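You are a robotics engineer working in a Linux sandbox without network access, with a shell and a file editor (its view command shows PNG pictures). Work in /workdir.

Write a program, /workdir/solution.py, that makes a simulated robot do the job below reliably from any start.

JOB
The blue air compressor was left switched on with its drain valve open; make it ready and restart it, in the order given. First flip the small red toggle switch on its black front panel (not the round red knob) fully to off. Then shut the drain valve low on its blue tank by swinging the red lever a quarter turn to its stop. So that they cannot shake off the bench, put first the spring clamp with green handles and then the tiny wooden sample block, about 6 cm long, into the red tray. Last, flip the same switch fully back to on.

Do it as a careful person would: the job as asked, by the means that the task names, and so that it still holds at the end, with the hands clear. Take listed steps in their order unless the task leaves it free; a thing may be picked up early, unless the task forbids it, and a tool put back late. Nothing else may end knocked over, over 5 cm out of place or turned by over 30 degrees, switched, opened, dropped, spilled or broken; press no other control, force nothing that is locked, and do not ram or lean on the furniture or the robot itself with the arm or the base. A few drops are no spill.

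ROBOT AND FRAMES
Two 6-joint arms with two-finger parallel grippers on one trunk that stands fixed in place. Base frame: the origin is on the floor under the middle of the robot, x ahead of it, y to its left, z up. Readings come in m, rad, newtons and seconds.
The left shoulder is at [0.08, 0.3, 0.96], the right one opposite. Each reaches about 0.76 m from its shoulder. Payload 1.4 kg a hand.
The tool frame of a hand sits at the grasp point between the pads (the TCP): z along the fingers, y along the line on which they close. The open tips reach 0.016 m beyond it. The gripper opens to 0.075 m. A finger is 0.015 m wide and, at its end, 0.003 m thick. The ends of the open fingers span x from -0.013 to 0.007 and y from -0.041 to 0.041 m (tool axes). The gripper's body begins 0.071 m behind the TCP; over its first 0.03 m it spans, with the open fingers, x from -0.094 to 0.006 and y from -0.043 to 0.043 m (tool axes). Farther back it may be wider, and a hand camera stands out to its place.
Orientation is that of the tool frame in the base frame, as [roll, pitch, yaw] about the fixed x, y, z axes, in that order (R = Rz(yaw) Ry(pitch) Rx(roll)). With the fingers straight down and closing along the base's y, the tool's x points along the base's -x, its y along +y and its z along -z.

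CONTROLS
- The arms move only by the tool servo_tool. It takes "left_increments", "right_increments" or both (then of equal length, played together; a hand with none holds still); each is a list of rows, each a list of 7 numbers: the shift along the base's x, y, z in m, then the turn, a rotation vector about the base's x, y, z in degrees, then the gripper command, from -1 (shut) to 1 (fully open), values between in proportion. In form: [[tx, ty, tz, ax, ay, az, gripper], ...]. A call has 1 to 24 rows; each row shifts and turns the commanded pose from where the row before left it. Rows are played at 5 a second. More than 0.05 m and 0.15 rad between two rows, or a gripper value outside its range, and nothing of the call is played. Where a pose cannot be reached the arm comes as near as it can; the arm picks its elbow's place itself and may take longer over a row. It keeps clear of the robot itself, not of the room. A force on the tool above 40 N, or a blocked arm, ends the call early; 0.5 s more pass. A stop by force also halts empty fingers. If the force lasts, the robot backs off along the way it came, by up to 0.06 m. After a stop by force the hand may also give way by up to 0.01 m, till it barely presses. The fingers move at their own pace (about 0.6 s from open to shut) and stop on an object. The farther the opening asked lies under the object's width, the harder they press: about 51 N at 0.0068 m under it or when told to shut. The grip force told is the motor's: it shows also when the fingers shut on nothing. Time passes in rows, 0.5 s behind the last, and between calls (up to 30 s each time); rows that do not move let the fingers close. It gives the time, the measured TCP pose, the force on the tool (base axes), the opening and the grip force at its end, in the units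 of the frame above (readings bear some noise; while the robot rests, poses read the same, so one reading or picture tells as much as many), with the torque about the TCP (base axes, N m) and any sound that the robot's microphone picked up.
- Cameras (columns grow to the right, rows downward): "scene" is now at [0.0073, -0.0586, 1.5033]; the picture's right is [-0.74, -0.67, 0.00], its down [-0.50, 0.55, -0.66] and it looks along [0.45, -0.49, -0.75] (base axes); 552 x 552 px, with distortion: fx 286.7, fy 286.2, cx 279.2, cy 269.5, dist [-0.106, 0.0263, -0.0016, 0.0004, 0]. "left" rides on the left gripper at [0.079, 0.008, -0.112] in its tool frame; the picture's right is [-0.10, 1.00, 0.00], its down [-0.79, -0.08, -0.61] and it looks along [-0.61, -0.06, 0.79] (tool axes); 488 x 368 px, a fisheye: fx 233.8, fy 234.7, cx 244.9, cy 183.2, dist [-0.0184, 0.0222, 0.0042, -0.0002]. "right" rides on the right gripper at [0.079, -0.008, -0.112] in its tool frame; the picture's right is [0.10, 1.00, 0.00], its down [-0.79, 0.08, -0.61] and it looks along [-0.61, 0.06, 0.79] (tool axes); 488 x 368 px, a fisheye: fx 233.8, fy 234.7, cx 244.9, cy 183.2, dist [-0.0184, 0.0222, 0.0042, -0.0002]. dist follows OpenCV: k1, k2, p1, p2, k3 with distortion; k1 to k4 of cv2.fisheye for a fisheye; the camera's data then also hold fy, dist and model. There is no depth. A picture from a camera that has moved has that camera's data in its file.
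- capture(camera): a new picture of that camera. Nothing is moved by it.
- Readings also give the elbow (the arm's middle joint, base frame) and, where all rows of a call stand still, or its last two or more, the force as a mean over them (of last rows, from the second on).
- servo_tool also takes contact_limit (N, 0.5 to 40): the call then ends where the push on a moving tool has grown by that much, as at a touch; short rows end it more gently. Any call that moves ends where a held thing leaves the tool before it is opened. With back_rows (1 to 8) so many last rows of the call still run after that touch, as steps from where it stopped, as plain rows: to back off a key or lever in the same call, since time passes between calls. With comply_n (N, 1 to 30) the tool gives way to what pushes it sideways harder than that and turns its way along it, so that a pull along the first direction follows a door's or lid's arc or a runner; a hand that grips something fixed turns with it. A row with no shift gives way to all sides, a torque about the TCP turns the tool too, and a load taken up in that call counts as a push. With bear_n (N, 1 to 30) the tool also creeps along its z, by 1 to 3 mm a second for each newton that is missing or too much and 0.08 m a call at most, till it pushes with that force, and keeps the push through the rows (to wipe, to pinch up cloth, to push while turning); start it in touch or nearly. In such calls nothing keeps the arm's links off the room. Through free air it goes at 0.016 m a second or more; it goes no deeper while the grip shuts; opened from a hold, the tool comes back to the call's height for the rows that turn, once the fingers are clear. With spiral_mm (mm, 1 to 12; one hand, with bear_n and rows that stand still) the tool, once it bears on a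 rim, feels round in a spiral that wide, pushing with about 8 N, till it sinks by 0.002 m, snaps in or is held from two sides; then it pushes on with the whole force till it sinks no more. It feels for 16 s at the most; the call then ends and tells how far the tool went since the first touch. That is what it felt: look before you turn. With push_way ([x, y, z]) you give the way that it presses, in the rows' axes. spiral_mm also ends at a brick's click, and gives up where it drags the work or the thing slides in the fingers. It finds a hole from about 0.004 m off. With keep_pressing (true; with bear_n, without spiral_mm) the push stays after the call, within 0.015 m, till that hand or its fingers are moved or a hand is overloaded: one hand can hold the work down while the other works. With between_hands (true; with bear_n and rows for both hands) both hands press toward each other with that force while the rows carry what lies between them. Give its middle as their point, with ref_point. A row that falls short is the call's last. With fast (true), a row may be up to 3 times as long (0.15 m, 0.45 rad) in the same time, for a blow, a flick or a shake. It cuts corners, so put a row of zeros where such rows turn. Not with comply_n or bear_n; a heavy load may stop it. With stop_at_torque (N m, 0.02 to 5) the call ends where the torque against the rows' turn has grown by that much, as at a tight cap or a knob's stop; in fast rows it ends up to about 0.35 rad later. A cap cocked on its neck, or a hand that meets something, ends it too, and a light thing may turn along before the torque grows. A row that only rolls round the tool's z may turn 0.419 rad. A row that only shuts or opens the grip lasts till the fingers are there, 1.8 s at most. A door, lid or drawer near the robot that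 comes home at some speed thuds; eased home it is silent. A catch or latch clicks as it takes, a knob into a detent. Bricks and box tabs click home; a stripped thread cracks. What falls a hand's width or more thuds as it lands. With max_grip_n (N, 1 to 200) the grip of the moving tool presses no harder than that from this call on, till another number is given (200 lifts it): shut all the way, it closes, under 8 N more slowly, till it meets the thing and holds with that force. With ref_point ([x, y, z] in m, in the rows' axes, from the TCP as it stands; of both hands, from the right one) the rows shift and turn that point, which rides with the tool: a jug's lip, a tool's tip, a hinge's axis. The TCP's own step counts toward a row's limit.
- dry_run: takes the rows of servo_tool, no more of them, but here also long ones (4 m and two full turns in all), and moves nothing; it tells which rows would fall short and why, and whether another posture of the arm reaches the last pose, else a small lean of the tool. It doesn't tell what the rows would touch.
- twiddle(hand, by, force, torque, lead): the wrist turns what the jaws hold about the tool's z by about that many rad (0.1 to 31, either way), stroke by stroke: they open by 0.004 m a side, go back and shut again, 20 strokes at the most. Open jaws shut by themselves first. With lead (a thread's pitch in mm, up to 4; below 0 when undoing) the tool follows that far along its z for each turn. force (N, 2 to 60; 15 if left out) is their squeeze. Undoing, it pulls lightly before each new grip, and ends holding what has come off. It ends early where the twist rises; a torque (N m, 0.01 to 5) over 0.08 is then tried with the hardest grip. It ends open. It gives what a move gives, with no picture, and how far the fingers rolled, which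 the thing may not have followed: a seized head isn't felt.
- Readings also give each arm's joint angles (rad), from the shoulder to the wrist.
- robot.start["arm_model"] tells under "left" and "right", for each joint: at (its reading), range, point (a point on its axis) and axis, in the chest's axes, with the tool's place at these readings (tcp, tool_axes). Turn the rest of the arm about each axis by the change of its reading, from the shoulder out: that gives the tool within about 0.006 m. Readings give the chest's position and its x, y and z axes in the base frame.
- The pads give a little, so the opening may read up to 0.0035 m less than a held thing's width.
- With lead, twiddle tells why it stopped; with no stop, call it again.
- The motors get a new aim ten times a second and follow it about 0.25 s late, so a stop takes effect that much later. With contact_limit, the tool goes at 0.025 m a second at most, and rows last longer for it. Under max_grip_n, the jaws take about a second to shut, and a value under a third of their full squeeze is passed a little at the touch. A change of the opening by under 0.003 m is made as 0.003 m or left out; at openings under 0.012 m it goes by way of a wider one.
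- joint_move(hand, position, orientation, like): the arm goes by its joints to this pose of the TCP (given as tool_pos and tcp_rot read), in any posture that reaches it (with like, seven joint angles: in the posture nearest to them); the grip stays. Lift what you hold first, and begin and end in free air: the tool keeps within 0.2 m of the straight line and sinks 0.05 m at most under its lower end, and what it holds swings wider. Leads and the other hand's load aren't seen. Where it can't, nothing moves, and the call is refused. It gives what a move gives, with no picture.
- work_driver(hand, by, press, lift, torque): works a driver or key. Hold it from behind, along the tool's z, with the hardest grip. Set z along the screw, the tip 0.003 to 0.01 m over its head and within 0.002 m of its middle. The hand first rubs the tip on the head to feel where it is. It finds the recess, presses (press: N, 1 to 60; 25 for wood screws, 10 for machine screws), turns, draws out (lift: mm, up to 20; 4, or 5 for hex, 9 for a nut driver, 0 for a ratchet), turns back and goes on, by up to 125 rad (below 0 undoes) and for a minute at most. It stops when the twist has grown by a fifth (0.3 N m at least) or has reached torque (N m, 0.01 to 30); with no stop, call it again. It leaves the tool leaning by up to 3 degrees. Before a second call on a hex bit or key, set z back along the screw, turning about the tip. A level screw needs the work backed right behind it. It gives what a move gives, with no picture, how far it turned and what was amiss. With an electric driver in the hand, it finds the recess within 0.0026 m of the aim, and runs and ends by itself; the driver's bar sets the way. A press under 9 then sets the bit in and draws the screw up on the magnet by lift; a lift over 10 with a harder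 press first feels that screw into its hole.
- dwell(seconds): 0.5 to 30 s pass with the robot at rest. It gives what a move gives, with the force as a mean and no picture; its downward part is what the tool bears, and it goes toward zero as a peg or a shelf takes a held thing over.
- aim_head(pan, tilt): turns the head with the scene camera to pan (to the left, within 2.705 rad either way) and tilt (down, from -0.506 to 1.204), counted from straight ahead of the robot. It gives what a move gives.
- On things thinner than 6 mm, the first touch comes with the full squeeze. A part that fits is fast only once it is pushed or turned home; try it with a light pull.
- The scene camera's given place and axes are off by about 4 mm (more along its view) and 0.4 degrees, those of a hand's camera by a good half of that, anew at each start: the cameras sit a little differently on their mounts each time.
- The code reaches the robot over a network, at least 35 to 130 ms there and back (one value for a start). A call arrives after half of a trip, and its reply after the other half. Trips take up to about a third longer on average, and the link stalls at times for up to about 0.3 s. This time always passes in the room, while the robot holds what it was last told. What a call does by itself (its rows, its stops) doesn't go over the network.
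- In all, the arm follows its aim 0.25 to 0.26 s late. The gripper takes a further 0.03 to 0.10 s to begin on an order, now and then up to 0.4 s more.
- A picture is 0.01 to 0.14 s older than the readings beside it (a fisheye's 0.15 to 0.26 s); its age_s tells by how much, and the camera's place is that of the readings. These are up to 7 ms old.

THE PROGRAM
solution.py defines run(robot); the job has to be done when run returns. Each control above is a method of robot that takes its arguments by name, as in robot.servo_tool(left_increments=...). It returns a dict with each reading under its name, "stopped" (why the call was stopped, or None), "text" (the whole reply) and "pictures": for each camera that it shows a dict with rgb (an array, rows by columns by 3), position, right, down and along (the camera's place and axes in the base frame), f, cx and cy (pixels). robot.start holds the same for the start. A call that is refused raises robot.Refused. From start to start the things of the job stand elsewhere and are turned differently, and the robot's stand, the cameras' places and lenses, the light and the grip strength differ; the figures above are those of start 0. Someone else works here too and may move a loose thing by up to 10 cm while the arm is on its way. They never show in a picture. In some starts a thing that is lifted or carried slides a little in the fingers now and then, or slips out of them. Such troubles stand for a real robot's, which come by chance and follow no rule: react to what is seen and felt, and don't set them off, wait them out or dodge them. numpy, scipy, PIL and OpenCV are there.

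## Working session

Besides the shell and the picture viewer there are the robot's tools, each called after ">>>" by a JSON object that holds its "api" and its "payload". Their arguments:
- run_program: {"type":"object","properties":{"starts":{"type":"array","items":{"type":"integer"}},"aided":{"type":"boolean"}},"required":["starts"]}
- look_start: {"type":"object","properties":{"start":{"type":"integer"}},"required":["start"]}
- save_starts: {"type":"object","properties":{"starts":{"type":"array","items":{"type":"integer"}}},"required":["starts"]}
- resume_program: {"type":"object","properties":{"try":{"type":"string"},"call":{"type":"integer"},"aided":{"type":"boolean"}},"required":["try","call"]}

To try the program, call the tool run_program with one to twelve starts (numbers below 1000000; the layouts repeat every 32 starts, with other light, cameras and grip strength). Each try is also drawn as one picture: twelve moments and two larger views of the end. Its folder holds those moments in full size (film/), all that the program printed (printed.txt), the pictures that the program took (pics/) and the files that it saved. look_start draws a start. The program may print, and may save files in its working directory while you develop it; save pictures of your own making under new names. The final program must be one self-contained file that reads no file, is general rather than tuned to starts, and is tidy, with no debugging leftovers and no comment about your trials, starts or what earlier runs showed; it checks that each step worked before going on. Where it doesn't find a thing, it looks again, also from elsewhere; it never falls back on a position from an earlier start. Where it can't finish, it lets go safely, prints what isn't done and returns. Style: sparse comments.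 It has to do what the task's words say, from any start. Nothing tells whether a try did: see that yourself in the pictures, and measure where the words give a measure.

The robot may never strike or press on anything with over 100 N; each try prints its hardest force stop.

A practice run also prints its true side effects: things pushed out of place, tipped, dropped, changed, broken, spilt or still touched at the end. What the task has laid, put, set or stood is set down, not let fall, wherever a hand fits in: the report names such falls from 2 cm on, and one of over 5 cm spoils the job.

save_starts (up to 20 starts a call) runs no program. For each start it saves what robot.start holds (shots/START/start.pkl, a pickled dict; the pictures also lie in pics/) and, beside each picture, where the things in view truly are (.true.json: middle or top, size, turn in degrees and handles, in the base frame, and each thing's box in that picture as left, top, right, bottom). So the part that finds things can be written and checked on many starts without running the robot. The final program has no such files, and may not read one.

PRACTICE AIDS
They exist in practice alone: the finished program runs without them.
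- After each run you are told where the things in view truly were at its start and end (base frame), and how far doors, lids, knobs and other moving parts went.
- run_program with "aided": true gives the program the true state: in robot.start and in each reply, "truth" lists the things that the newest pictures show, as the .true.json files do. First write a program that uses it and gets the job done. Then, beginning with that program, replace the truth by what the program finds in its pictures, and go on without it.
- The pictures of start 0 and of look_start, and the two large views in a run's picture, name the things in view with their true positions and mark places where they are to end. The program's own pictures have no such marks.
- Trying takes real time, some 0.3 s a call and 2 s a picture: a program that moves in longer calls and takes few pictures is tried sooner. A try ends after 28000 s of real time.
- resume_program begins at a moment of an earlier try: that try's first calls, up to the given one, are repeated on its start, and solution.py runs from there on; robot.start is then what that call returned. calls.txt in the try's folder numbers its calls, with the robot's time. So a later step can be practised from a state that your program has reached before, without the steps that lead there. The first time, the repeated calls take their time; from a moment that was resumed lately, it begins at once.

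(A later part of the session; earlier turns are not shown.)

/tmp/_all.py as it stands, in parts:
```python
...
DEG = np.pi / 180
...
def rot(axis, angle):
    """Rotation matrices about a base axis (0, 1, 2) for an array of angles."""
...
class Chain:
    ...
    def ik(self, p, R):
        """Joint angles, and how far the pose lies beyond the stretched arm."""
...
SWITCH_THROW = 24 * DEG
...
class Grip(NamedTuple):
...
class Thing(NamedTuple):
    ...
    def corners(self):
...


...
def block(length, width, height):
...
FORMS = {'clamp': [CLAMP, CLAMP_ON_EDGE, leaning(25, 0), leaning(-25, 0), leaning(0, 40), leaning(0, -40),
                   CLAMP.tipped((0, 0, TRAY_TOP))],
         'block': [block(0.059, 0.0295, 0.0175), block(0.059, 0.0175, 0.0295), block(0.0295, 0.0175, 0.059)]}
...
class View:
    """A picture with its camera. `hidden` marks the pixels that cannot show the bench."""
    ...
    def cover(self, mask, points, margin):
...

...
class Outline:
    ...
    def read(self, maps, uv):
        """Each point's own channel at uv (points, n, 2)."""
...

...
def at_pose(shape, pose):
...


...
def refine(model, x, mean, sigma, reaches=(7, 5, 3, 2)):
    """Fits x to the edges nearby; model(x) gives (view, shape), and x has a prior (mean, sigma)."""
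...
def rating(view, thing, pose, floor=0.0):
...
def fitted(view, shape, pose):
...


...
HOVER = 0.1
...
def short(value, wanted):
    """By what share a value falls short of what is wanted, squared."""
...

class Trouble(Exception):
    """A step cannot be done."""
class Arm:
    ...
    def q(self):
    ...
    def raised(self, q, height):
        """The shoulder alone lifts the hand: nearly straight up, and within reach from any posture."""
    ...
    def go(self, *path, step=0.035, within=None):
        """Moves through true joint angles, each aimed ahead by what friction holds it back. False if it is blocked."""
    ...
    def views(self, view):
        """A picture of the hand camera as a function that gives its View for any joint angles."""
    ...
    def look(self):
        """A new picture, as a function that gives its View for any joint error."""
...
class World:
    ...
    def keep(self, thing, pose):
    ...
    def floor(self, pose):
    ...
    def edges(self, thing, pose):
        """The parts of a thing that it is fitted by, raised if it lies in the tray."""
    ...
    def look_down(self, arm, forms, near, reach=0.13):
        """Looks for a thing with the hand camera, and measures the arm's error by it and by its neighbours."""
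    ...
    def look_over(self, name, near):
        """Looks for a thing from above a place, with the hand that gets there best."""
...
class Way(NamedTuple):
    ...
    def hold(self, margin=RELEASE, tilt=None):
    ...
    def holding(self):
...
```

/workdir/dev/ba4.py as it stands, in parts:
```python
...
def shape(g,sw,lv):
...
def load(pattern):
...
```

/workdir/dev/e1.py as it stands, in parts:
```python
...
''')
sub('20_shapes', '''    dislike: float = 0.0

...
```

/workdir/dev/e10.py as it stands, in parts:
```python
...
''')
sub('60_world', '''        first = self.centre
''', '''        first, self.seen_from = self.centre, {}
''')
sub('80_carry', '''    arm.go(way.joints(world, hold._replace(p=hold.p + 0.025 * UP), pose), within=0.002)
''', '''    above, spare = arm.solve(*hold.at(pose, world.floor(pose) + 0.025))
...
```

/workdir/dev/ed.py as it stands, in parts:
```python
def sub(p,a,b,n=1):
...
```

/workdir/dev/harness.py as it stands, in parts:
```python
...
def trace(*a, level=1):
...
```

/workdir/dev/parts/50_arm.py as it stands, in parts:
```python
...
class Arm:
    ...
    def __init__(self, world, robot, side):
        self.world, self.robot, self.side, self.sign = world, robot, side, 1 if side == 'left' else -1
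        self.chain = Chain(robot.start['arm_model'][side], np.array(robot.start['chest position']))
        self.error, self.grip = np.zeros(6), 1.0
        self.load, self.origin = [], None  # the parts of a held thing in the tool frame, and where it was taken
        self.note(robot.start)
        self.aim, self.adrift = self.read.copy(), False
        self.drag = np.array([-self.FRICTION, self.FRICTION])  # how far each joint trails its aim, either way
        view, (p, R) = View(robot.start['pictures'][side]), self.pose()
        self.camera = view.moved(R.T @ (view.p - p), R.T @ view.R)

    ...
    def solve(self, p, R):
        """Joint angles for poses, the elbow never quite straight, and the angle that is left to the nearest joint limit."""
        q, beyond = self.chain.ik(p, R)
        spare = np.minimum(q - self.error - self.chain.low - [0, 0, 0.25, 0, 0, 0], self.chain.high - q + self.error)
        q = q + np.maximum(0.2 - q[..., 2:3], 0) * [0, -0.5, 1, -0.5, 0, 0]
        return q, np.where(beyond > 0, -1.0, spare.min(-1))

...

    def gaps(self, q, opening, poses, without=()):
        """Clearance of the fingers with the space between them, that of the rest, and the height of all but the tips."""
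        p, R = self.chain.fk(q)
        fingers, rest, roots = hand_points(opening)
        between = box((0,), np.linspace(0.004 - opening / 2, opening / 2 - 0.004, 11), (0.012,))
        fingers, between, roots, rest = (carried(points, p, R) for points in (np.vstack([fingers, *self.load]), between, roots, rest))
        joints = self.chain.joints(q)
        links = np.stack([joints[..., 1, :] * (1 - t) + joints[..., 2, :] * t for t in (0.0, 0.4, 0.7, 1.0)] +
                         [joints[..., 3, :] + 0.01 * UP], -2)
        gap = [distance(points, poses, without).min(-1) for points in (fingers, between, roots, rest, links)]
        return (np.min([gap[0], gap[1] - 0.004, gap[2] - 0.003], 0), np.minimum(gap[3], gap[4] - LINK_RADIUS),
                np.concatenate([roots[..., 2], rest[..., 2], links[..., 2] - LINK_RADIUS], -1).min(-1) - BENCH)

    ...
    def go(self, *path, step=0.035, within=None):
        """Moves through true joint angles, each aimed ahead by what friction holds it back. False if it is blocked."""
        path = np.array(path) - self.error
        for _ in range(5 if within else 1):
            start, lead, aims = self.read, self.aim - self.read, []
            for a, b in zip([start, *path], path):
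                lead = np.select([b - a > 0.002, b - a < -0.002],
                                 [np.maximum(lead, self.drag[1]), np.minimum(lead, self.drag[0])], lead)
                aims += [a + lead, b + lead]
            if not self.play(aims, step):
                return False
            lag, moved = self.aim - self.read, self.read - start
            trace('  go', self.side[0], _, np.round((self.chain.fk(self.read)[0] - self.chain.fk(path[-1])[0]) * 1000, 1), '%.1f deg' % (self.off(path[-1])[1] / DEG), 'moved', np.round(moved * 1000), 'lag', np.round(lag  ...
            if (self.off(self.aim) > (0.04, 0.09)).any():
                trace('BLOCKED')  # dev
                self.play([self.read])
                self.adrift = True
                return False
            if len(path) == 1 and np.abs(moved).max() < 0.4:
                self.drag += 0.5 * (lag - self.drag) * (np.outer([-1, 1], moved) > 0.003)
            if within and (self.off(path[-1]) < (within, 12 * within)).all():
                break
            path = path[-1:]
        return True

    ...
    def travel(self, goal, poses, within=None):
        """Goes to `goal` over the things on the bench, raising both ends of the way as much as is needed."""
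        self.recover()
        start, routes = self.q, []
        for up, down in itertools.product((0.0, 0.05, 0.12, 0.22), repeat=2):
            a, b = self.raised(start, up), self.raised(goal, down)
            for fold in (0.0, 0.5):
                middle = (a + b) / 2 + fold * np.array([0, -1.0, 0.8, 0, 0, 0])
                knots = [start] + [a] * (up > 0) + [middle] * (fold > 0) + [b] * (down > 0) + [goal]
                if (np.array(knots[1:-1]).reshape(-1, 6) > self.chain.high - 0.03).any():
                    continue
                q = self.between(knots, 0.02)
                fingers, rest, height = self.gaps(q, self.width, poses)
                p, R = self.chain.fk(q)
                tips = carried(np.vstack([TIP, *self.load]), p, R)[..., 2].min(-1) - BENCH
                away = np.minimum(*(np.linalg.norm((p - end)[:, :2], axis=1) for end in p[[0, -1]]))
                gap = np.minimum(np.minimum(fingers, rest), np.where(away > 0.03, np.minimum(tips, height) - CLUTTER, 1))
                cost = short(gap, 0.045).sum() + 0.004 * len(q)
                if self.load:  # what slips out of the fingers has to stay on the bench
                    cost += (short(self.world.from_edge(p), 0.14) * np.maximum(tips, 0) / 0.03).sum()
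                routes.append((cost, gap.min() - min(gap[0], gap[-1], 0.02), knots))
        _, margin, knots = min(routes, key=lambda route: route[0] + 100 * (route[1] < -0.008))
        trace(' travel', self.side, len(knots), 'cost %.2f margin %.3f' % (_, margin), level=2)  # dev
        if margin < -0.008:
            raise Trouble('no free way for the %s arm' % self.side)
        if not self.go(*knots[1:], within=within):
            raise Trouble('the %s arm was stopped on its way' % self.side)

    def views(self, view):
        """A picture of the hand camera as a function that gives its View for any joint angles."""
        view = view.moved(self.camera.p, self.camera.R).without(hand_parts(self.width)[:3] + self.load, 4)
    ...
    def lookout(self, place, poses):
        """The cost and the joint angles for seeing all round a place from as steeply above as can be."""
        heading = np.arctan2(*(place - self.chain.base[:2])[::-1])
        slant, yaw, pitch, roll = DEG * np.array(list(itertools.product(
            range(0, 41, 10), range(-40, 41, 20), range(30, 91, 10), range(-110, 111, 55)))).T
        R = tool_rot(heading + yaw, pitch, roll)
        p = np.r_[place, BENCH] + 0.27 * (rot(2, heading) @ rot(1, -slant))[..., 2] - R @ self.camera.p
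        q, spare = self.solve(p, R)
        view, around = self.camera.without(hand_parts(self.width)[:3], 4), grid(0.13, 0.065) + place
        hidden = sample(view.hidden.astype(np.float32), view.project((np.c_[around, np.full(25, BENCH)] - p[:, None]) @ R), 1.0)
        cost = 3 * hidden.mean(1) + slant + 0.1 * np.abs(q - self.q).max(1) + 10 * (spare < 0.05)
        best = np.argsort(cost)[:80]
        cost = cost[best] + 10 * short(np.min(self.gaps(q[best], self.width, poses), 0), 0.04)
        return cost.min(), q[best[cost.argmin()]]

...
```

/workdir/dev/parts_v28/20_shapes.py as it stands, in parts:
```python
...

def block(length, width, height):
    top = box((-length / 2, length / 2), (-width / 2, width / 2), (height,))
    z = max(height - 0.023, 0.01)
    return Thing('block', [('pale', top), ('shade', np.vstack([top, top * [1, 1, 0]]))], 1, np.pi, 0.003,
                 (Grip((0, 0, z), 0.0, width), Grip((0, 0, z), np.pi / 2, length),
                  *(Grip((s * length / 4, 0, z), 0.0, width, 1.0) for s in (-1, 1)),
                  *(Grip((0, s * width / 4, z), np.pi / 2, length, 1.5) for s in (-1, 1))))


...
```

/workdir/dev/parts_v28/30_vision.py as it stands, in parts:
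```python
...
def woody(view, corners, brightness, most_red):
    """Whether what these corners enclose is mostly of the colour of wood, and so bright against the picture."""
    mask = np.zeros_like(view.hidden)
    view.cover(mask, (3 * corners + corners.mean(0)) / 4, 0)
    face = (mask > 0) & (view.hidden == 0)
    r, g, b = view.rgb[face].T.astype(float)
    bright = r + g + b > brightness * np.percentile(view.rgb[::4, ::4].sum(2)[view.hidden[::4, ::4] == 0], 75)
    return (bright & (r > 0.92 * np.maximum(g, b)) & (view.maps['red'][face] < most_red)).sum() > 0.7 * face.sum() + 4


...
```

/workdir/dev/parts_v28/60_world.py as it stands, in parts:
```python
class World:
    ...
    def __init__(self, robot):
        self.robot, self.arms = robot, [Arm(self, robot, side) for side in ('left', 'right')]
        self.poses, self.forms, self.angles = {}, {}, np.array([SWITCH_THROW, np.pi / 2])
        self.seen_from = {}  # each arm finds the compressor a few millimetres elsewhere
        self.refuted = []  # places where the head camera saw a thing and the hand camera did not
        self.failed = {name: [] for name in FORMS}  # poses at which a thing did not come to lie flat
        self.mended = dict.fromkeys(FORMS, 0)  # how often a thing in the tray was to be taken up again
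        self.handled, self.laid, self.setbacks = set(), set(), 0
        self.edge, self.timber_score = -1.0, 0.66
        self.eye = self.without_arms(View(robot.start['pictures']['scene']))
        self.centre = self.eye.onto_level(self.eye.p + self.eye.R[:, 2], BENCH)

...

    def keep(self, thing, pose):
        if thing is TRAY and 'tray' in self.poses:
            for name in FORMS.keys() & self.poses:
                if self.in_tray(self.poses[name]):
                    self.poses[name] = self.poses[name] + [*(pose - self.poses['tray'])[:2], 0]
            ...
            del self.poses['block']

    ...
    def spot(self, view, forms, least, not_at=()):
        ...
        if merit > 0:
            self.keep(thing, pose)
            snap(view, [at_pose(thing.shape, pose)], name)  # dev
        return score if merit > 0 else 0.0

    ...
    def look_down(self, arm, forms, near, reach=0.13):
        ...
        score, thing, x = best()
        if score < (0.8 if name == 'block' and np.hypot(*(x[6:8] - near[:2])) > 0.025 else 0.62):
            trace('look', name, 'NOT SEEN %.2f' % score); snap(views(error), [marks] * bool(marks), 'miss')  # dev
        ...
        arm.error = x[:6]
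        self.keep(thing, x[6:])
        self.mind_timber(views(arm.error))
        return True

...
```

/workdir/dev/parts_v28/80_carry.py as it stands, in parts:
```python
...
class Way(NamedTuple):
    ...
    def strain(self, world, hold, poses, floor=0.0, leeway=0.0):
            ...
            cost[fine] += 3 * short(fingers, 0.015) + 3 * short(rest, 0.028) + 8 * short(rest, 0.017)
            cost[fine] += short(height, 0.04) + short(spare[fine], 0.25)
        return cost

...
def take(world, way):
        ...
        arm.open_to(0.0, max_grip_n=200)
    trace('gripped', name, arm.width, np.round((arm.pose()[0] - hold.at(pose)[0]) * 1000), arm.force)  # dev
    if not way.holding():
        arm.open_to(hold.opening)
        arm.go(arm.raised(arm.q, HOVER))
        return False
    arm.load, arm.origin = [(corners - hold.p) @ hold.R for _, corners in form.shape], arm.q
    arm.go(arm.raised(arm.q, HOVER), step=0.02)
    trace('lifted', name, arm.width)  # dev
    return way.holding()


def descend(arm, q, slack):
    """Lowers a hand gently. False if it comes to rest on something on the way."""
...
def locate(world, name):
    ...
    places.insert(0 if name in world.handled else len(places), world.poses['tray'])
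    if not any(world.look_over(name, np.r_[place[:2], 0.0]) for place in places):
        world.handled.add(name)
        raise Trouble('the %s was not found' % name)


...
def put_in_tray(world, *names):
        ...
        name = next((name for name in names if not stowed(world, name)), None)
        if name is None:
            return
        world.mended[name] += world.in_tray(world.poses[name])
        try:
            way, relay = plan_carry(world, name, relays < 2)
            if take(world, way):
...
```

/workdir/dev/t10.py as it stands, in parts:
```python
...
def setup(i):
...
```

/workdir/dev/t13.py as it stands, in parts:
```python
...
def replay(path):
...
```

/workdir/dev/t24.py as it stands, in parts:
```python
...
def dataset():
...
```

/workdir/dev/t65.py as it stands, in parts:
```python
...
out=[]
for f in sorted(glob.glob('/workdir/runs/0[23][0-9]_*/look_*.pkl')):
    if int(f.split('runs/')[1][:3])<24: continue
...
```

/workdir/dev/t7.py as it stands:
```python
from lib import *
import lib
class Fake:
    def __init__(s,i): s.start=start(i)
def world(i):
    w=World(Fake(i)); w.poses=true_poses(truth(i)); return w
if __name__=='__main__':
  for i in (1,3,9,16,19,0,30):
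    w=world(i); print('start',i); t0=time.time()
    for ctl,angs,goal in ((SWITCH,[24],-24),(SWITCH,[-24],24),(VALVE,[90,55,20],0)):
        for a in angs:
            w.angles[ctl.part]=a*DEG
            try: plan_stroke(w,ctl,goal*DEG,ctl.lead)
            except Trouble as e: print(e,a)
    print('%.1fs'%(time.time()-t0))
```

```bash
cd /workdir; cat dev/parts/70_controls.py; cat dev/t15.py dev/t58.py; cat dev/ed.py; cp -r dev/parts dev/parts_v29
```

```text
# The arms are too soft to push switch or lever over, but they twist well: each is pinched and turned about its axis.

class Control(NamedTuple):
    name: str
    part: int
    ends: tuple
    slack: float  # how near to an end it must be seen
    snaps: bool
    pivot: np.ndarray
    axis: tuple
    points: tuple  # where the handle points at angle 0
    radius: float  # where it is pinched
    size: tuple  # its length and width between the pads
    pad: float  # how far beyond the TCP the pads take it
    lead: float  # how far the jaws may be turned ahead of it
    box: tuple
    pitches: tuple
    rolls: tuple


SWITCH = Control('switch', 0, (-SWITCH_THROW, SWITCH_THROW), 12 * DEG, True, SWITCH_PIVOT, (0, 1, 0), (-1, 0, 0),
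                 0.016, (0.02, 0.007), 0.008, 27 * DEG, PADDLE_BOX, range(-20, 21, 2), range(-95, -84, 5))
VALVE = Control('valve', 1, (0.0, np.pi / 2), 4 * DEG, False, VALVE_PIVOT, (-1, 0, 0), (0, -1, 0),
                0.0185, (0.05, 0.0124), 0.006, 82 * DEG, LEVER_BOX, (6, 8, 10, 12, *range(16, 33, 4)), range(-112, -69, 6))
STAND_OFF = 0.055


def plan_stroke(world, control, goal, most_lead, blocked):
    """The arm, opening, turning axis and poses (p, R) of the best stroke toward `goal`, unlike those that were blocked."""
    pose, angle = world.poses['compressor'], np.clip(world.angles[control.part], *control.ends)
    frame, pivot = rot(2, pose[2]), placed(control.pivot, pose)
    along = frame @ Rotation.from_rotvec(angle * np.array(control.axis)).apply(control.points)
    axis = frame @ control.axis * (1 if goal > np.mean(control.ends) else -1)
    yaw, pitch, roll, swivel = np.array(list(itertools.product(
        range(-35, 26, 5), control.pitches, control.rolls, (0, 1)))).T
    R = frame @ tool_rot(yaw * DEG, pitch * DEG, roll * DEG)
    lead = wrap(np.arctan2(-R[..., 1] @ along, R[..., 1] @ np.cross(axis, along)) - 0.7, np.pi) + 0.7
    askew = np.abs(R[..., 1] @ axis)
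    keep = (lead > 0) & (lead < most_lead) & (askew < 0.37)
    dislike = 3 * askew ** 2 + (yaw * DEG) ** 2 + 0.2 * swivel
    dislike += sum(short(Rotation.from_matrix(R @ other.T).magnitude(), 0.25) for other in blocked)
    R, lead, swivel, dislike = (values[keep, None] for values in (R, lead, swivel, dislike))
    openings = np.minimum(0.074, 0.004 * np.round((np.c_[np.sin(lead), np.cos(lead)] @ control.size + 0.022) / 0.004))
    turns = np.arange(0, abs(goal - angle) + 0.27, 0.1)
    if control.snaps:  # the squeeze draws the paddle in line with the jaws, and it goes the last bit by itself
        dislike = dislike + 10 * np.maximum(abs(goal - angle) - 0.15 - turns - lead, 0) + turns
    else:
        dislike = dislike + 3 * (turns[-1] - turns)
    swing = Rotation.from_rotvec(turns[:, None] * axis).as_matrix()
    # The handle can swivel between the pads, which lets the fingers keep their heading.
    heading = apply(np.swapaxes(swing @ R, -1, -2), R[..., 2])
    R = swing @ R @ rot(1, swivel * np.arctan2(heading[..., 0], heading[..., 2]))
    p = pivot + control.radius * swing @ along - R @ [-0.002, 0, control.pad]
    best = (np.inf,)
    for arm in world.arms:
        q, spare = arm.solve(p, R)[0], arm.solve(*shifted(p, R, pose, world.seen_from.get(arm, pose)))[1]
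        back, spare_back = arm.solve(p - STAND_OFF * R[..., 2], R)
        fine = np.cumprod((spare > 0.03) & (spare_back > 0.03), 1) > 0
        cost = np.full(fine.shape, np.inf)
        for opening in np.unique(openings[fine[:, 0]]):
            these = fine & (openings == opening)[:, None]
            fingers, rest, height = np.min([arm.gaps(j[these], opening, world.poses, [control.box])
                                            for j in (q, (q + back) / 2, back)], 0)
            margin = np.min([fingers, rest - 0.004, height - 0.006], 0)
            cost[these] = np.select([margin > 0, margin > -0.004], [0, 10], np.inf) + short(spare[these], 0.2)
            cost[these] += 3 * short(rest, 0.025) + 3 * short(height, 0.022) + 2 * short(fingers, 0.006)
        cost = np.maximum.accumulate(cost, 1) + dislike
        cost[:, :2] = np.inf
        k, last = np.unravel_index(cost.argmin(), cost.shape)
        if cost[k, last] < best[0]:
            opening = openings[k]  # dev
            best = cost[k, last], arm, openings[k], axis, p[k, :last + 1], R[k, :last + 1]
            note = 'stroke %s %s from %.0f: cost %.2f ypr %s sw %d lead %.0f turn %.0f open %.3f gaps %s' % (control.name, arm.side, angle / DEG, cost[k, last], np.round(Rotation.from_matrix(frame.T @ R[k, 0] @ LEVEL.T).as_euler('ZYX', degrees=True)), swivel[k, 0], lead[k, 0] / DEG, turns[last] / DEG, opening, np.round(np.min(arm.gaps(q[k, :last + 1], opening, world.poses, [control.box]), 1) * 1000))  # dev
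    if best[0] == np.inf and control.pad < 0.01:  # the very tips of the fingers reach a little farther
        return plan_stroke(world, control._replace(pad=0.01), goal, most_lead, blocked)
    if best[0] == np.inf:
        raise Trouble('the %s is out of reach' % control.name)
    trace(note)  # dev
    return best[1:]


def twist(arm, stroke, axis, limit):
    """Takes a pinched handle through the stroke's joint angles. True if it would not follow."""
    start = arm.read - stroke[0]
    for count, (before, q) in enumerate(zip(stroke, stroke[1:])):
        if count > 2 and q[2] < 0.33:  # near full stretch the hand does not keep its course
            break
        moved = arm.play([start + q + np.clip(q - before, -1.3 * arm.FRICTION, 1.3 * arm.FRICTION)], step=0.02)
        behind = Rotation.from_matrix(arm.chain.fk(arm.aim)[1] @ arm.chain.fk(arm.read)[1].T).as_rotvec() @ axis
        trace('  twist %.3f' % behind, 'width', arm.width, 'lag', np.round((arm.aim - arm.read) * 1000), arm.force)  # dev
        if behind > limit or not moved:
            return True
    return False


def set_control(world, control, goal):
    """Turns a control to one of its ends, stroke by stroke, until the hand camera shows it there."""
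    twist_limit, most_lead, blocked = 0.125, control.lead, []
    for _ in range(14):
        if control.snaps and abs(world.angles[control.part] - goal) < control.slack:
            world.angles[control.part] = -goal
        angle, planned = world.angles[control.part], world.poses['compressor']
        arm, opening, axis, places, axes = plan_stroke(world, control, goal, most_lead, blocked)

        def joints(back=0.0):
            p, R = shifted(places, axes, planned, world.poses['compressor'])
            return arm.solve(p - back * R[..., 2], R)[0]

        def inspect():
            for back in (0.0, 0.03, -0.02):
                if back:
                    arm.go(joints(STAND_OFF + back)[0])
                if world.look_at_panel(arm)[control.part]:
                    return world.angles[control.part]
            raise Trouble('the %s cannot be made out' % control.name)

        world.employ(arm)
        arm.set_grip(opening)
        arm.travel(joints(STAND_OFF)[0], world.poses)
        if abs(inspect() - angle) > 0.3:
            if abs(world.angles[control.part] - goal) < control.slack:
                return
            continue
        free = arm.go(joints(0.031)[0], within=0.005)
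        world.look_at_panel(arm)
        in_reach = arm.solve(*shifted(places[0], axes[0], planned, world.poses['compressor']))[1] > -0.15
        if not (free and in_reach and arm.close_in(lambda back: joints(back)[0])):
            arm.draw_back(0.03)
            blocked.append(axes[0])
            continue
        arm.open_to(0.0, max_grip_n=200)
        trace('pinched', arm.width, 'force', arm.force)  # dev
        first = arm.pose()[1]
        stalled = arm.width > 0.003 and twist(arm, joints(), axis, twist_limit)
        turned = Rotation.from_matrix(arm.pose()[1] @ first.T).as_rotvec() @ axis
        arm.play([arm.read])
        arm.open_to(min(arm.width + 0.018, opening))
        if control.snaps:
            arm.draw_back(0.006)
            arm.press(4.5 * np.sign(goal) * UP)
            trace('pressed', np.round((arm.aim - arm.read) * 1000), arm.force)  # dev
            arm.set_grip(opening)
            arm.play([arm.read])
        arm.draw_back(0.045)
        arm.recover()
        arm.go(joints(STAND_OFF)[0])
        world.angles[control.part] = goal if control.snaps else max(angle - turned, goal)
        left = (inspect() - goal) * np.sign(np.mean(control.ends) - goal)
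        # A long stroke may end just short of the stop; a short one is turned well past it.
        if left < (control.slack if control.snaps or abs(angle - goal) < 0.2 else 0.5 * DEG):
            return
        twist_limit = min(twist_limit + 0.03 * stalled, 0.2)
        most_lead = max(most_lead - 0.15 * control.snaps, 0.15)
    raise Trouble('the %s did not get to its stop' % control.name)
from lib import *
import lib
lib.VERB=0
lib.PK,lib.PS=float(sys.argv[1]),float(sys.argv[2])
out=[]
for i in eval(sys.argv[3]):
    class R: start=start(i)
    T=true_poses(truth(i)); 
    if not {'block','compressor','tray'}<=set(T): continue
    w=World(R); v=w.eye
    for a in w.arms: v=a.hidden_in(v)
    w.poses={k:T[k] for k in T if k!='block'}; w.forms={k:x for k,x in dict(tray=TRAY,timber=TIMBER,clamp=CLAMP).items() if k in T}
    for k,x in w.forms.items(): w.poses[k]=fitted(v,x.shape,T[k])
    w.centre=placed(np.array([-0.26,-0.03,0]),w.poses['compressor'])[:2]
    th=FORMS['block'][0]
    if match(v,at_pose(th.shape[:1],T['block']))[1][0]<0.9: continue
    part=v.without(w.others('block'),1); tr,fa=0,0
    for pose in candidates(part,th,w.centre,0.36,0.12):
        pose=fitted(part,th.shape,pose); s=rating(part,th,pose); s-=max(np.hypot(*(pose[:2]-w.centre))-0.2,0)
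        if np.hypot(*(pose-T['block'])[:2])<0.02 and abs(wrap(pose[2]-T['block'][2],np.pi))<0.3: tr=max(tr,s)
        else: fa=max(fa,s)
    out.append((i,tr,fa))
o=np.array(out); print(sys.argv[1:3],'n',len(o),'true mean %.2f'%o[:,1].mean(),'low',np.round(np.sort(o[:,1])[:8],2),'false high',np.round(np.sort(o[:,2])[::-1][:6],2),'wrong',o[o[:,1]<=np.maximum(o[:,2],0.55),0])
# feasibility of block picks close to the tray, with noise
from t10 import *
lib.VERB=0; rng=np.random.default_rng(int(sys.argv[2]))
for i in eval(sys.argv[1]):
    w=setup(i); T=dict(w.poses); del w.poses['clamp']; print(i,[np.round(a.chain.links,3) for a in w.arms][0] if i==6 else '',end=' ')
    opts=ways(w,w.forms['block']); out=[]
    for k in range(20):
        while True:
            pose=T['block']+(rng.normal(size=3)*[.005,.005,.03] if k<0 else np.r_[rng.uniform(-.1,.1,2),rng.uniform(0,3.14)])
            pts=placed(lattice(w.forms['block'].corners(),.008),pose); g=distance(pts,{'tray':T['tray']}).min()
            if k<0 or (-0.004<g<0.003 and not w.in_tray(pose) and w.from_edge(pose)>.02): break
        w.poses['block']=pose; s=''
        for w.setbacks in range(3):
            c=[o.pick(w)[0] for o in opts]; j=int(np.argmin(c))
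            if c[j]<np.inf: break
        out.append('g%.0f:%s'%(g*1000,'X' if c[j]==np.inf else '%d/%.1f/%.0f'%(w.setbacks,c[j],opts[j].grip.width*1000)))
    print(' '.join(out),flush=True)
def sub(p,a,b,n=1):
    p='/workdir/dev/parts/'+p+'.py'
    s=open(p).read(); assert s.count(a)==n,(p,a,s.count(a)); open(p,'w').write(s.replace(a,b))
```

```bash
cd /workdir/dev; (time python t10.py "range(0,16)" > /tmp/t10a_old.txt) 2>&1 | grep real & cd /workdir/dev; python t10.py "range(16,32)" > /tmp/t10b_old.txt; wait; cat /tmp/t10a_old.txt /tmp/t10b_old.txt | cut -c1-200
```

```text
real	4m7.293s
0  | c r pick 0.3 lean 8/0 w41 gap 20 f 12 r 23 | b r pick 0.3 lean 8/0 w30 gap 20 f 12 r 31 look 0.68 17.4s
1  | c l pick 1.2 lean -32/11 w41 gap 23 f 28 r 33 | b l pick 0.7 lean -16/0 w59 gap 21 f 8 r 27 look 1.07 13.6s
2  | c r pick 1.9 lean -32/-11 w41 gap 23 f 28 r 28 | b r pick 1.2 lean -8/0 w59 gap 21 f 14 r 33 look 0.89 13.5s
3  | c r pick 2.0 lean -40/-11 w41 gap 23 f 25 r 23 | b r pick 0.7 lean -8/0 w59 gap 21 f 19 r 33 look 0.83 14.6s
4  | c r pick 1.9 lean -40/-11 w41 gap 16 f 18 r 23 | b r pick 1.3 lean -16/0 w59 gap 21 f 18 r 30 look 0.92 15.0s
5  | c l pick 2.2 lean -32/0 w9 gap 20 f 19 r 19 | b l pick 1.5 lean -32/0 w30 RELAY | b r pick 0.4 lean -24/0 w30 gap 17 f 10 r 25 look 1.07 18.0s
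6  | c l pick 1.9 lean -24/0 w9 gap 23 f 24 r 26 | b r pick 2.5 lean -8/0 w59 gap 21 f 19 r 33 look 0.83 17.3s
7  | c l pick 1.0 lean -24/11 w41 gap 14 f 24 r 26 | b l pick 0.7 lean -16/0 w59 gap 19 f 12 r 27 look 0.82 11.1s
8  | c l pick 0.2 lean -8/0 w41 RELAY | c r pick 0.9 lean -16/-11 w41 gap 21 f 32 r 40 | b r pick 0.7 lean -8/0 w59 gap 21 f 19 r 33 look 0.83 19.9s
9  | c r pick 1.0 lean -24/-11 w41 gap 22 f 15 r 32 | b r pick 0.2 lean -8/0 w30 gap 20 f 11 r 29 look 0.82 15.3s
10  | c r pick 0.2 lean -8/0 w41 gap 23 f 18 r 36 | b r pick 1.1 lean -32/0 w30 RELAY | b r pick 0.6 lean 0/0 w59 gap 21 f 16 r 41 look 0.66 22.0s
11  | c l pick 2.2 lean -32/0 w9 gap 20 f 19 r 19 | b r pick 0.8 lean -24/0 w59 gap 24 f 11 r 25 look 1.07 14.3s
12  | c l pick 0.9 lean -24/-11 w41 gap 20 f 10 r 29 | b l pick 0.5 lean -24/0 w30 gap 19 f 10 r 25 look 0.82 11.4s
13  | c r pick 1.8 lean -16/0 w9 gap 20 f 29 r 32 | b r pick 2.4 lean -24/0 w59 gap 24 f 9 r 23 look 0.82 14.2s
14  | c r pick 2.0 lean -24/0 w9 gap 20 f 8 r 22 | b r pick 0.2 lean -8/0 w30 gap 19 f 14 r 30 look 0.83 13.8s
15  | c r pick 1.5 lean -32/-11 w41 gap 21 f 28 r 17 | b r pick 0.7 lean -8/0 w59 gap 21 f 19 r 33 look 0.89 14.3s
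16  | c r pick 0.3 lean -16/0 w41 gap 23 f 17 r 34 | b r pick 0.9 lean -8/0 w59 gap 21 f 19 r 33 look 0.76 17.0s
17  | c l pick 1.0 lean -24/-11 w41 gap 22 f 15 r 32 | b l pick 1.0 lean -24/0 w30 gap 26 f 12 r 26 look 0.86 14.0s
18  | c r pick 1.9 lean -24/0 w9 gap 28 f 17 r 23 | b r pick 0.7 lean -8/0 w59 gap 21 f 14 r 33 look 0.79 19.4s
19  | c r pick 1.9 lean -24/0 w9 gap 20 f 24 r 26 | b r pick 0.2 lean 8/0 w30 gap 22 f 12 r 31 look 0.65 18.9s
20  | c l pick 1.9 lean -24/0 w9 gap 20 f 8 r 22 | b r pick 0.9 lean -24/0 w30 gap 17 f 10 r 24 look 1.07 14.2s
21  | c l pick 0.2 lean -8/0 w41 RELAY | c r pick 0.3 lean -16/0 w41 gap 23 f 17 r 34 | b r pick 0.9 lean 0/0 w59 gap 21 f 10 r 39 look 0.65 24.8s
22  | c r pick 2.3 lean -32/0 w9 gap 20 f 19 r 19 | b r pick 0.3 lean -16/0 w30 gap 14 f 17 r 30 look 0.89 15.1s
23  | c r pick 1.5 lean -24/-11 w41 gap 22 f 15 r 32 | b r pick 0.2 lean -8/0 w30 gap 20 f 11 r 29 look 0.82 16.0s
24  | c r pick 1.0 lean -24/11 w41 gap 20 f 16 r 23 | b r pick 0.9 lean -16/0 w30 gap 19 f 13 r 28 look 0.82 15.3s
25  | c l pick 0.3 lean -16/0 w41 RELAY | c r pick 1.0 lean -24/-11 w41 gap 23 f 31 r 34 | b r pick 0.7 lean -8/0 w59 gap 21 f 14 r 33 look 0.89 21.1s
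26  | c l pick 0.2 lean 0/0 w41 RELAY | c l pick 1.2 lean -32/11 w41 gap 23 f 28 r 33 | b l pick 0.7 lean -16/0 w59 gap 21 f 8 r 27 look 1.07 17.6s
27  | c l pick 0.7 lean 24/0 w41 RELAY | c r pick 0.8 lean 0/-11 w41 gap 20 f 17 r 28 | b r pick 0.8 lean -16/0 w30 gap 19 f 13 r 28 look 0.82 20.6s
28  | c l pick 0.4 lean -24/0 w41 RELAY | c r pick 0.9 lean -16/-11 w41 gap 23 f 32 r 43 | b r pick 0.7 lean -8/0 w59 gap 21 f 13 r 33 look 0.89 19.2s
29  | c l pick 0.8 lean 0/0 w41 RELAY | c l pick 1.2 lean -32/11 w41 gap 23 f 28 r 33 | b l pick 0.7 lean -16/0 w59 gap 21 f 8 r 27 look 1.07 18.7s
30  | c l pick 0.4 lean -24/0 w41 RELAY | c r pick 0.8 lean -8/-11 w41 gap 20 f 16 r 41 | b r pick 0.9 lean -16/0 w30 gap 21 f 10 r 27 look 0.83 18.9s
31  | c l pick 0.5 lean -24/0 w41 RELAY | c r pick 1.0 lean -24/-11 w41 gap 20 f 13 r 19 | b r pick 1.9 lean -24/0 w59 gap 24 f 11 r 25 look 0.83 18.0s
```

```bash
cd /workdir/dev; cat > e13.py <<'E'
from ed import sub
sub('50_arm', """        spare = np.minimum(q - self.error - self.chain.low - [0, 0, 0.25, 0, 0, 0], self.chain.high - q + self.error)
""", """        # The straighter the elbow, the earlier the wrist may meet its stop.
        high = self.chain.high - 0.03 / np.maximum(q[..., 2:3], 0.2) * np.eye(6)[3]
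        spare = np.minimum(q - self.error - self.chain.low - [0, 0, 0.25, 0, 0, 0], high - q + self.error)
""")
sub('50_arm', "self.drag += 0.5 * (lag - self.drag)", "self.drag += 0.5 * (np.clip(lag, -0.04, 0.04) - self.drag)")
sub('50_arm', """        self.aim, self.adrift = self.read.copy(), False
        self.drag =""", """        self.aim, self.adrift = self.read.copy(), False
        self.stalls = []  # postures that it did not get to
        self.drag =""")
sub('50_arm', """        if not self.go(*knots[1:], within=within):
            raise Trouble(""", """        if not self.go(*knots[1:], within=within):
            if self.load and self.width < 0.003:
                raise Trouble('the %s hand lost what it held' % self.side)
            self.stalls.append(goal)
            raise Trouble(""")
sub('50_arm', """    def gaps(self, q, opening""", """    def shunned(self, q):
        \"\"\"How much like those that it did not get to these postures are, at whatever height.\"\"\"
        return sum(short(np.abs(np.delete(q - stall, 1, -1)).max(-1), 0.4) for stall in self.stalls)

    def gaps(self, q, opening""")
sub('80_carry', "cost[fine] += short(height, 0.04) + short(spare[fine], 0.25)", "cost[fine] += short(height, 0.04) + short(spare[fine], 0.25) + 2 * self.arm.shunned(q[fine])")
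sub('50_arm', "0.1 * np.abs(q - self.q).max(1) + 10 * (spare < 0.05)", "0.1 * np.abs(q - self.q).max(1) + self.shunned(q) + 10 * (spare < 0.05)")
sub('70_controls', "np.inf) + short(spare[these], 0.2)\n", "np.inf) + short(spare[these], 0.2)\n            cost[these] += arm.shunned(back[these])\n")
sub('20_shapes', """                 (Grip((0, 0, z), 0.0, width), Grip((0, 0, z), np.pi / 2, length),
""", """                 (Grip((0, 0, z), 0.0, width), Grip((0, 0, z), np.pi / 2, length, 0.0, (0.0,)),
""")
sub('20_shapes', "np.pi / 2, length, 1.5) for", "np.pi / 2, length, 1.5, (0.0,)) for")
sub('20_shapes', """def block(length, width, height):
""", """def block(length, width, height):
    \"\"\"Taken by its ends it needs level jaws, or one pad would hardly get under its top edge.\"\"\"
""")
sub('30_vision', "    return (bright & (r > 0.92 * np.maximum(g, b)) & (view.maps['red'][face] < most_red)).sum() > 0.7 * face.sum() + 4",
 "    warm = (r > 0.92 * np.maximum(g, b)) & ((b < 0.95 * r) | (r > 250))\n    return (bright & warm & (view.maps['red'][face] < most_red)).sum() > 0.7 * face.sum() + 4")
sub('60_world', """        self.refuted = []  #""", """        self.hunch = False  # the block's place rests on a poor sight of it
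        self.refuted = []  #""")
sub('60_world', """            self.keep(thing, pose)
            snap""", """            self.keep(thing, pose, score)
            snap""")
sub('60_world', "        self.keep(thing, x[6:])\n", "        self.keep(thing, x[6:], 1.0)\n")
sub('60_world', """    def keep(self, thing, pose):
""", """    def keep(self, thing, pose, score):
        if thing.name == 'block':
            self.hunch = score < 0.8
""")
sub('60_world', "if score < (0.8 if name == 'block' and np.hypot(*(x[6:8] - near[:2])) > 0.025 else 0.62):",
 "if score < (0.8 if name == 'block' and (self.hunch or np.hypot(*(x[6:8] - near[:2])) > 0.025) else 0.62):")
sub('80_carry', """    if not any(world.look_over(name, np.r_[place[:2], 0.0]) for place in places):
""", """    world.hunch = False
    if not any(world.look_over(name, pose) for pose in [np.r_[place[:2], 0.0] for place in places] + world.refuted):
""")
sub('80_carry', """        arm.go(arm.raised(arm.q, HOVER))
        return False
""", """        arm.go(arm.raised(arm.q, HOVER))
        raise Trouble('the fingers missed the %s' % name)
""")
sub('80_carry', """    trace('lifted', name, arm.width)  # dev
    return way.holding()
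""", """    trace('lifted', name, arm.width)  # dev
    if not way.holding():
        raise Trouble('the %s slipped' % name)
    return True
""")
sub('80_carry', """        if name is None:
            return
""", """        if name is None:
            if names[-1] not in world.laid:
                print('The %s fell into the tray and could not be taken up again' % names[-1])
            return
""")
sub('80_carry', "trace('gripped', name, arm.width,", "trace('gripped', name, 'tilt %.0f' % (np.arcsin(hold.R[2, 1]) / DEG), arm.width,")
E
python e13.py; grep -n "keep(" parts/*.py *.py | grep -v "^dev_\|^final" | head; (python t10.py "range(0,16)" > /tmp/t10a.txt) & python t10.py "range(16,32)" > /tmp/t10b.txt; wait; cat /tmp/t10a.txt /tmp/t10b.txt | cut -c1-200
```

```text
parts/60_world.py:89:    def keep(self, thing, pose, score):
parts/60_world.py:167:            self.keep(thing, pose, score)
parts/60_world.py:220:        self.keep(thing, x[6:], 1.0)
e13.py:38:sub('60_world', """            self.keep(thing, pose)
e13.py:39:            snap""", """            self.keep(thing, pose, score)
e13.py:41:sub('60_world', "        self.keep(thing, x[6:])\n", "        self.keep(thing, x[6:], 1.0)\n")
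e13.py:42:sub('60_world', """    def keep(self, thing, pose):
e13.py:43:""", """    def keep(self, thing, pose, score):
0  | c r pick 0.3 lean 8/0 w41 gap 22 f 11 r 24 | b r pick 0.2 lean -8/0 w30 gap 20 f 11 r 29 look 0.68 15.3s
1  | c l pick 1.2 lean -32/11 w41 gap 23 f 28 r 33 | b l pick 0.7 lean -16/0 w59 gap 21 f 8 r 27 look 1.07 11.2s
2  | c r pick 1.9 lean -32/-11 w41 gap 30 f 27 r 28 | b r pick 1.6 lean -16/0 w59 gap 14 f 12 r 27 look 0.89 10.7s
3  | c r pick 2.0 lean -40/-11 w41 gap 23 f 25 r 23 | b r pick 0.7 lean -8/0 w59 gap 21 f 19 r 33 look 0.83 11.3s
4  | c r pick 1.9 lean -40/-11 w41 gap 16 f 18 r 23 | b r pick 1.3 lean -16/0 w59 gap 21 f 18 r 30 look 0.92 12.6s
5  | c l pick 2.2 lean -32/0 w9 gap 20 f 19 r 19 | b l pick 1.5 lean -32/0 w30 RELAY | b r pick 0.4 lean -24/0 w30 gap 17 f 10 r 25 look 1.07 15.6s
6  | c l pick 1.9 lean -24/0 w9 gap 23 f 25 r 26 | b l pick 1.5 lean 0/0 w30 RELAY | b r pick 0.7 lean -8/0 w59 gap 21 f 14 r 33 look 0.83 18.8s
7  | c l pick 1.0 lean -24/11 w41 gap 14 f 24 r 26 | b l pick 0.7 lean -16/0 w59 gap 19 f 12 r 27 look 0.82 9.0s
8  | c l pick 0.3 lean -8/0 w41 RELAY | c r pick 0.9 lean -16/-11 w41 gap 23 f 32 r 43 | b r pick 0.7 lean -8/0 w59 gap 21 f 14 r 33 look 0.83 16.4s
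9  | c r pick 1.0 lean -24/-11 w41 gap 16 f 24 r 31 | b r pick 0.7 lean -8/0 w59 gap 21 f 19 r 33 look 0.82 11.7s
10  | c r pick 0.2 lean -8/0 w41 gap 21 f 18 r 36 | b r pick 1.1 lean -32/0 w30 RELAY | b r pick 0.6 lean 0/0 w59 gap 21 f 16 r 41 look 0.66 18.4s
11  | c l pick 2.2 lean -32/0 w9 gap 20 f 19 r 19 | b r pick 0.8 lean -24/0 w59 gap 24 f 11 r 25 look 1.07 11.0s
12  | c l pick 0.9 lean -24/-11 w41 gap 20 f 10 r 29 | b l pick 0.5 lean -24/0 w30 gap 19 f 10 r 25 look 0.82 9.1s
13  | c r pick 1.8 lean -16/0 w9 gap 20 f 29 r 32 | b r pick 3.0 lean -24/0 w30 gap 20 f 12 r 26 look 0.82 13.4s
14  | c r pick 2.0 lean -24/0 w9 gap 20 f 8 r 22 | b r pick 0.3 lean -16/0 w30 gap 19 f 13 r 28 look 0.83 12.7s
15  | c r pick 1.5 lean -32/-11 w41 gap 23 f 28 r 28 | b r pick 0.7 lean -8/0 w59 gap 21 f 14 r 33 look 0.89 12.8s
16  | c r pick 0.3 lean -16/0 w41 gap 23 f 17 r 34 | b r pick 0.9 lean -8/0 w59 gap 21 f 19 r 33 look 0.76 14.6s
17  | c l pick 0.4 lean -24/0 w41 gap 23 f 15 r 31 | b l pick 0.7 lean -32/0 w30 RELAY | b l pick 0.7 lean -8/0 w59 gap 21 f 13 r 33 look 0.86 17.4s
18  | c r pick 1.9 lean -24/0 w9 gap 20 f 24 r 26 | b r pick 0.4 lean -16/0 w30 gap 23 f 11 r 27 look 0.79 16.2s
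19  | c r pick 1.9 lean -24/0 w9 gap 22 f 17 r 23 | b r pick 0.2 lean -8/0 w30 gap 20 f 11 r 29 look 0.65 15.7s
20  | c l pick 1.9 lean -24/0 w9 gap 20 f 8 r 22 | b r pick 0.9 lean -24/0 w30 gap 17 f 10 r 24 look 1.07 12.0s
21  | c l pick 0.2 lean -8/0 w41 RELAY | c r pick 0.3 lean -16/0 w41 gap 23 f 17 r 34 | b r pick 1.2 lean -8/0 w59 gap 21 f 13 r 33 look 0.65 20.6s
22  | c r pick 2.3 lean -32/0 w9 gap 20 f 19 r 19 | b r pick 0.3 lean -16/0 w30 gap 14 f 17 r 30 look 0.89 12.2s
23  | c r pick 1.5 lean -24/-11 w41 gap 22 f 15 r 32 | b r pick 0.2 lean -8/0 w30 gap 20 f 11 r 29 look 0.82 12.5s
24  | c r pick 1.0 lean -24/11 w41 gap 20 f 16 r 23 | b r pick 0.9 lean -16/0 w30 gap 19 f 13 r 28 look 0.82 12.3s
25  | c l pick 0.3 lean -16/0 w41 RELAY | c r pick 1.9 lean -24/0 w9 gap 20 f 24 r 26 | b r pick 0.7 lean -16/0 w59 gap 21 f 12 r 27 look 0.89 17.8s
26  | c l pick 0.2 lean 0/0 w41 RELAY | c l pick 1.2 lean -32/11 w41 gap 23 f 28 r 33 | b l pick 0.7 lean -16/0 w59 gap 21 f 8 r 27 look 1.07 14.5s
27  | c l pick 0.7 lean 24/0 w41 RELAY | c r pick 0.9 lean 0/-11 w41 gap 20 f 17 r 28 | b r pick 0.8 lean -16/0 w30 gap 19 f 13 r 28 look 0.82 16.6s
28  | c l pick 0.4 lean -24/0 w41 RELAY | c r pick 1.0 lean -24/-11 w41 gap 16 f 24 r 34 | b r pick 0.7 lean -16/0 w59 gap 21 f 13 r 30 look 0.89 18.3s
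29  | c l pick 0.8 lean 0/0 w41 RELAY | c l pick 1.2 lean -32/11 w41 gap 23 f 28 r 33 | b l pick 0.7 lean -16/0 w59 gap 21 f 8 r 27 look 1.07 17.0s
30  | c l pick 0.4 lean -24/0 w41 RELAY | c r pick 1.0 lean -24/11 w41 gap 20 f 16 r 23 | b r pick 0.9 lean -16/0 w30 gap 21 f 10 r 27 look 0.83 17.9s
31  | c l pick 0.5 lean -24/0 w41 RELAY | c r pick 0.8 lean -8/-11 w41 gap 23 f 32 r 44 | b l pick 1.4 lean -32/0 w59 RELAY | b r pick 0.7 lean -8/0 w59 gap 21 f 13 r 33 look 0.83 20.6s
```

```bash
cd /workdir/dev; python - <<'E'
from ed import sub
sub('60_world', "def keep(self, thing, pose, score):", "def keep(self, thing, pose, score=1.0):")
sub('60_world', "self.keep(thing, x[6:], 1.0)", "self.keep(thing, x[6:])")
E
cat lib.py | head -30; cat t29.py
```

```text
import glob,sys,os,pickle,json,time
_src=''.join(open(f).read() for f in sorted(glob.glob('/workdir/dev/parts/*.py')))
open('/tmp/_all.py','w').write(_src)
exec(compile(_src,'/tmp/_all.py','exec'))
np.set_printoptions(precision=3,suppress=True,linewidth=170)
sys.path.insert(0,'/workdir/dev')
from tab import truth
def start(i): return pickle.load(open(f'/workdir/shots/{i}/start.pkl','rb'))
def loadpic(path):
    pic=json.load(open(path+'.json')); pic['rgb']=cv2.imread(path+'.png')[:,:,::-1].copy(); return pic
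def trace(*a,level=1):
    if level<=VERB: print(*a)
VERB=1
def true_poses(T):
    if isinstance(T,list): T={t['name']:t for t in T}
    o={}
    if 'tank drain valve' in T:
        v=T['tank drain valve']; yaw=np.arctan2(-v['axis'][1],-v['axis'][0]); o['compressor']=np.r_[np.array(v['pivot'][:2])+rot(2,yaw)[:2,:2]@[0.005,0.06],yaw]
    for k,n in (('tray','reject tray'),('block','oak sample'),('timber','newel block')):
        if n in T: o[k]=np.r_[T[n]['centre'][:2],T[n]['yaw']*DEG]
    if 'spring clamp' in T:
        t=T['spring clamp']; y=t['yaw']*DEG; o['clamp']=np.r_[np.array(t['centre'][:2])-rot(2,y)[:2,:2]@[-0.0129,0.0218],y]
    return o
def draw(view,shapes,sc=2,hid=True):
    im=view.rgb[:,:,::-1].copy()
    if hid: im[view.hidden>0]=(im[view.hidden>0]*0.7+[50,0,50]).astype(np.uint8)
    im=cv2.resize(im,None,fx=sc,fy=sc,interpolation=cv2.INTER_CUBIC)
    for sh in shapes:
        o=Outline(view,sh,3); uv,n=o.drawn(sh,view.project)
        for p in uv:
from t24 import *
k,n=int(sys.argv[1]),int(sys.argv[2])
for j,(tag,w,v,T) in enumerate(dataset()):
    if j%n!=k or 'compressor' not in T: continue
    if len(sys.argv)>3 and tag not in sys.argv[3].split(','): continue
    t0=time.time(); msg=[]; lib.trace=lambda *x,**k: msg.append(x)
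    if tag.isdigit():
        c=find_compressor(v,compressor_shape(*w.angles)); print('comp',tag,'NONE' if c is None else np.round((c-T['compressor'])*[1000,1000,57]), '%.1f'%np.dot(*match(v,at_pose(compressor_shape(*w.angles),fitted(v,compressor_shape(*w.angles),T['compressor'])))))
    w.poses={'compressor':fitted(v,compressor_shape(*w.angles),T['compressor'])}
    w.centre=placed(np.array([-0.26,-0.03,0]),w.poses['compressor'])[:2]; w.edge=bench_edge(v,w.poses['compressor'])
    line='%s edge %.2f'%(tag,w.edge); bad=False
    for forms,least in (([TRAY],.6),([TIMBER],.7),([CLAMP],.62),(FORMS['block'][:1],.62)):
        th=forms[0]; name=th.name
        if name!='tray' and 'tray' not in w.poses: break
        ok=w.spot(v,forms,least); sight=match(v,at_pose(th.shape,T[name]))[1][:th.known_by].mean() if name in T else -1
        if ok:
            good=name in T and np.hypot(*(w.poses[name]-T[name])[:2])<0.025
            line+=' | %s %s %.2f s%.1f'%(name[:2],'ok' if good else 'FALSE',msg[-1][2][0],sight); bad|=not good
        else: line+=' | %s %s s%.1f'%(name[:2],'MISS' if sight>.7 else 'hid',sight); bad|=sight>.7
    print('*' if bad else ' ',line,'%.0fs'%(time.time()-t0),flush=True)
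```

```bash
cd /workdir/dev; cat > t66.py <<'E'
# replay of the nailer looks of run 033/1019
from t10 import *
import json, glob
lib.VERB=1
for n in (284,287,304,307,310,341,345,365,383,412):
    w=setup(27); y=90*DEG
    w.poses['clamp']=np.r_[np.array([0.556,-0.21])-rot(2,y)[:2,:2]@[-0.0129,0.0218],y]; w.poses.pop('block')
    w.handled={'block'}; w.angles=np.array([-SWITCH_THROW,0.0])
    f='/workdir/runs/033_start1019/pics/%d_right'%n
    j=json.load(open(f+'.json')); j['rgb']=cv2.imread(f+'.png')[:,:,::-1].copy()
    v=View(j); a=w.arms[1]; Rt=v.R@a.camera.R.T; a.read=a.chain.ik(v.p-Rt@a.camera.p,Rt)[0]; a.width=0.045
    a.error=np.array([20,8,-5,-40,20,20])*1e-3
    at=a.views(v); read=a.read.copy(); a.look=lambda: (lambda e: at(read+e))
    near=np.array([0.60,-0.335,0.0]); print(n,end=' ')
    if w.look_down(a,FORMS['block'],near): print('   ->',w.poses['block'], w.forms['block'].grips[0].width)
E
timeout 500 python t66.py 2>&1 | cut -c1-150
```

```text
284 look block NOT SEEN 0.64
287 look block NOT SEEN 0.55
304 look block NOT SEEN 0.15
307 look block NOT SEEN 0.53
310 look block NOT SEEN 0.38
341 look block NOT SEEN 0.15
345 look block NOT SEEN 0.62
365 look block NOT SEEN 0.29
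383 look block NOT SEEN 0.61
412 look block NOT SEEN 0.15
```

```bash
cd /workdir/dev; cat > t67.py <<'E'
# true block: does the not-grey test cost anything? (hand looks and head pictures)
from t24 import *
from t13 import replay
import glob
lib.VERB=0
new=lib.woody
def old(view, corners, brightness, most_red):
    mask = np.zeros_like(view.hidden)
    view.cover(mask, (3 * corners + corners.mean(0)) / 4, 0)
    face = (mask > 0) & (view.hidden == 0)
    r, g, b = view.rgb[face].T.astype(float)
    bright = r + g + b > brightness * np.percentile(view.rgb[::4, ::4].sum(2)[view.hidden[::4, ::4] == 0], 75)
    return (bright & (r > 0.92 * np.maximum(g, b)) & (view.maps['red'][face] < most_red)).sum() > 0.7 * face.sum() + 4
th=FORMS['block'][0]
if sys.argv[1]=='head':
    n=0
    for tag,w,v,T in dataset():
        if 'block' not in T: continue
        pose=fitted(v,th.shape[:1],T['block']); r=[]
        for lib.woody in (old,new): r.append(rating(v,th,pose))
        n+=r[0]>0.6
        if r[0]>0.5 and r[1]<r[0]: print(tag,np.round(r,2))
    print('head n',n)
else:
    n=0
    for f in sorted(glob.glob('/workdir/runs/0[23][0-9]_*/look_*.pkl')):
        if int(f.split('runs/')[1][:3])<23: continue
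        s=pickle.load(open(f,'rb'))
        if s['name']!='block' or 'block' not in s['true'] or np.hypot(*(s['near']-s['true']['block'])[:2])>0.02: continue
        w,a,s=replay(f); views=a.look(); guess=np.r_[a.error,s['near']]
        x=refine(lambda x:(views(x[:6]),at_pose(w.edges(th,s['near']),x[6:])),guess,guess,np.r_[a.DOUBT,.006,.006,.06],(15,10,7,5,3,2)); r=[]
        for lib.woody in (old,new): r.append(rating(views(x[:6]),th,x[6:],w.floor(x[6:])))
        n+=r[0]>0.6
        if r[0]>0.45 and r[1]<r[0]: print(f[14:],np.round(r,2))
    print('hand n',n)
E
timeout 560 python t67.py head > /tmp/h.txt 2>&1 & timeout 560 python t67.py hand; wait; cat /tmp/h.txt
```

```text
hand n 270
Traceback (most recent call last):
  File "/workdir/dev/t67.py", line 17, in <module>
    for tag,w,v,T in dataset():
                     ~~~~~~~^^
  File "/workdir/dev/t24.py", line 11, in dataset
    log=pickle.load(open(d+'/log.pkl','rb')); caps=[n for n,(name,kw,r) in enumerate(log) if name=='capture' and kw['camera']=='scene']
                    ~~~~^^^^^^^^^^^^^^^^^^^
FileNotFoundError: [Errno 2] No such file or directory: '/workdir/runs/031_start136/log.pkl'
```

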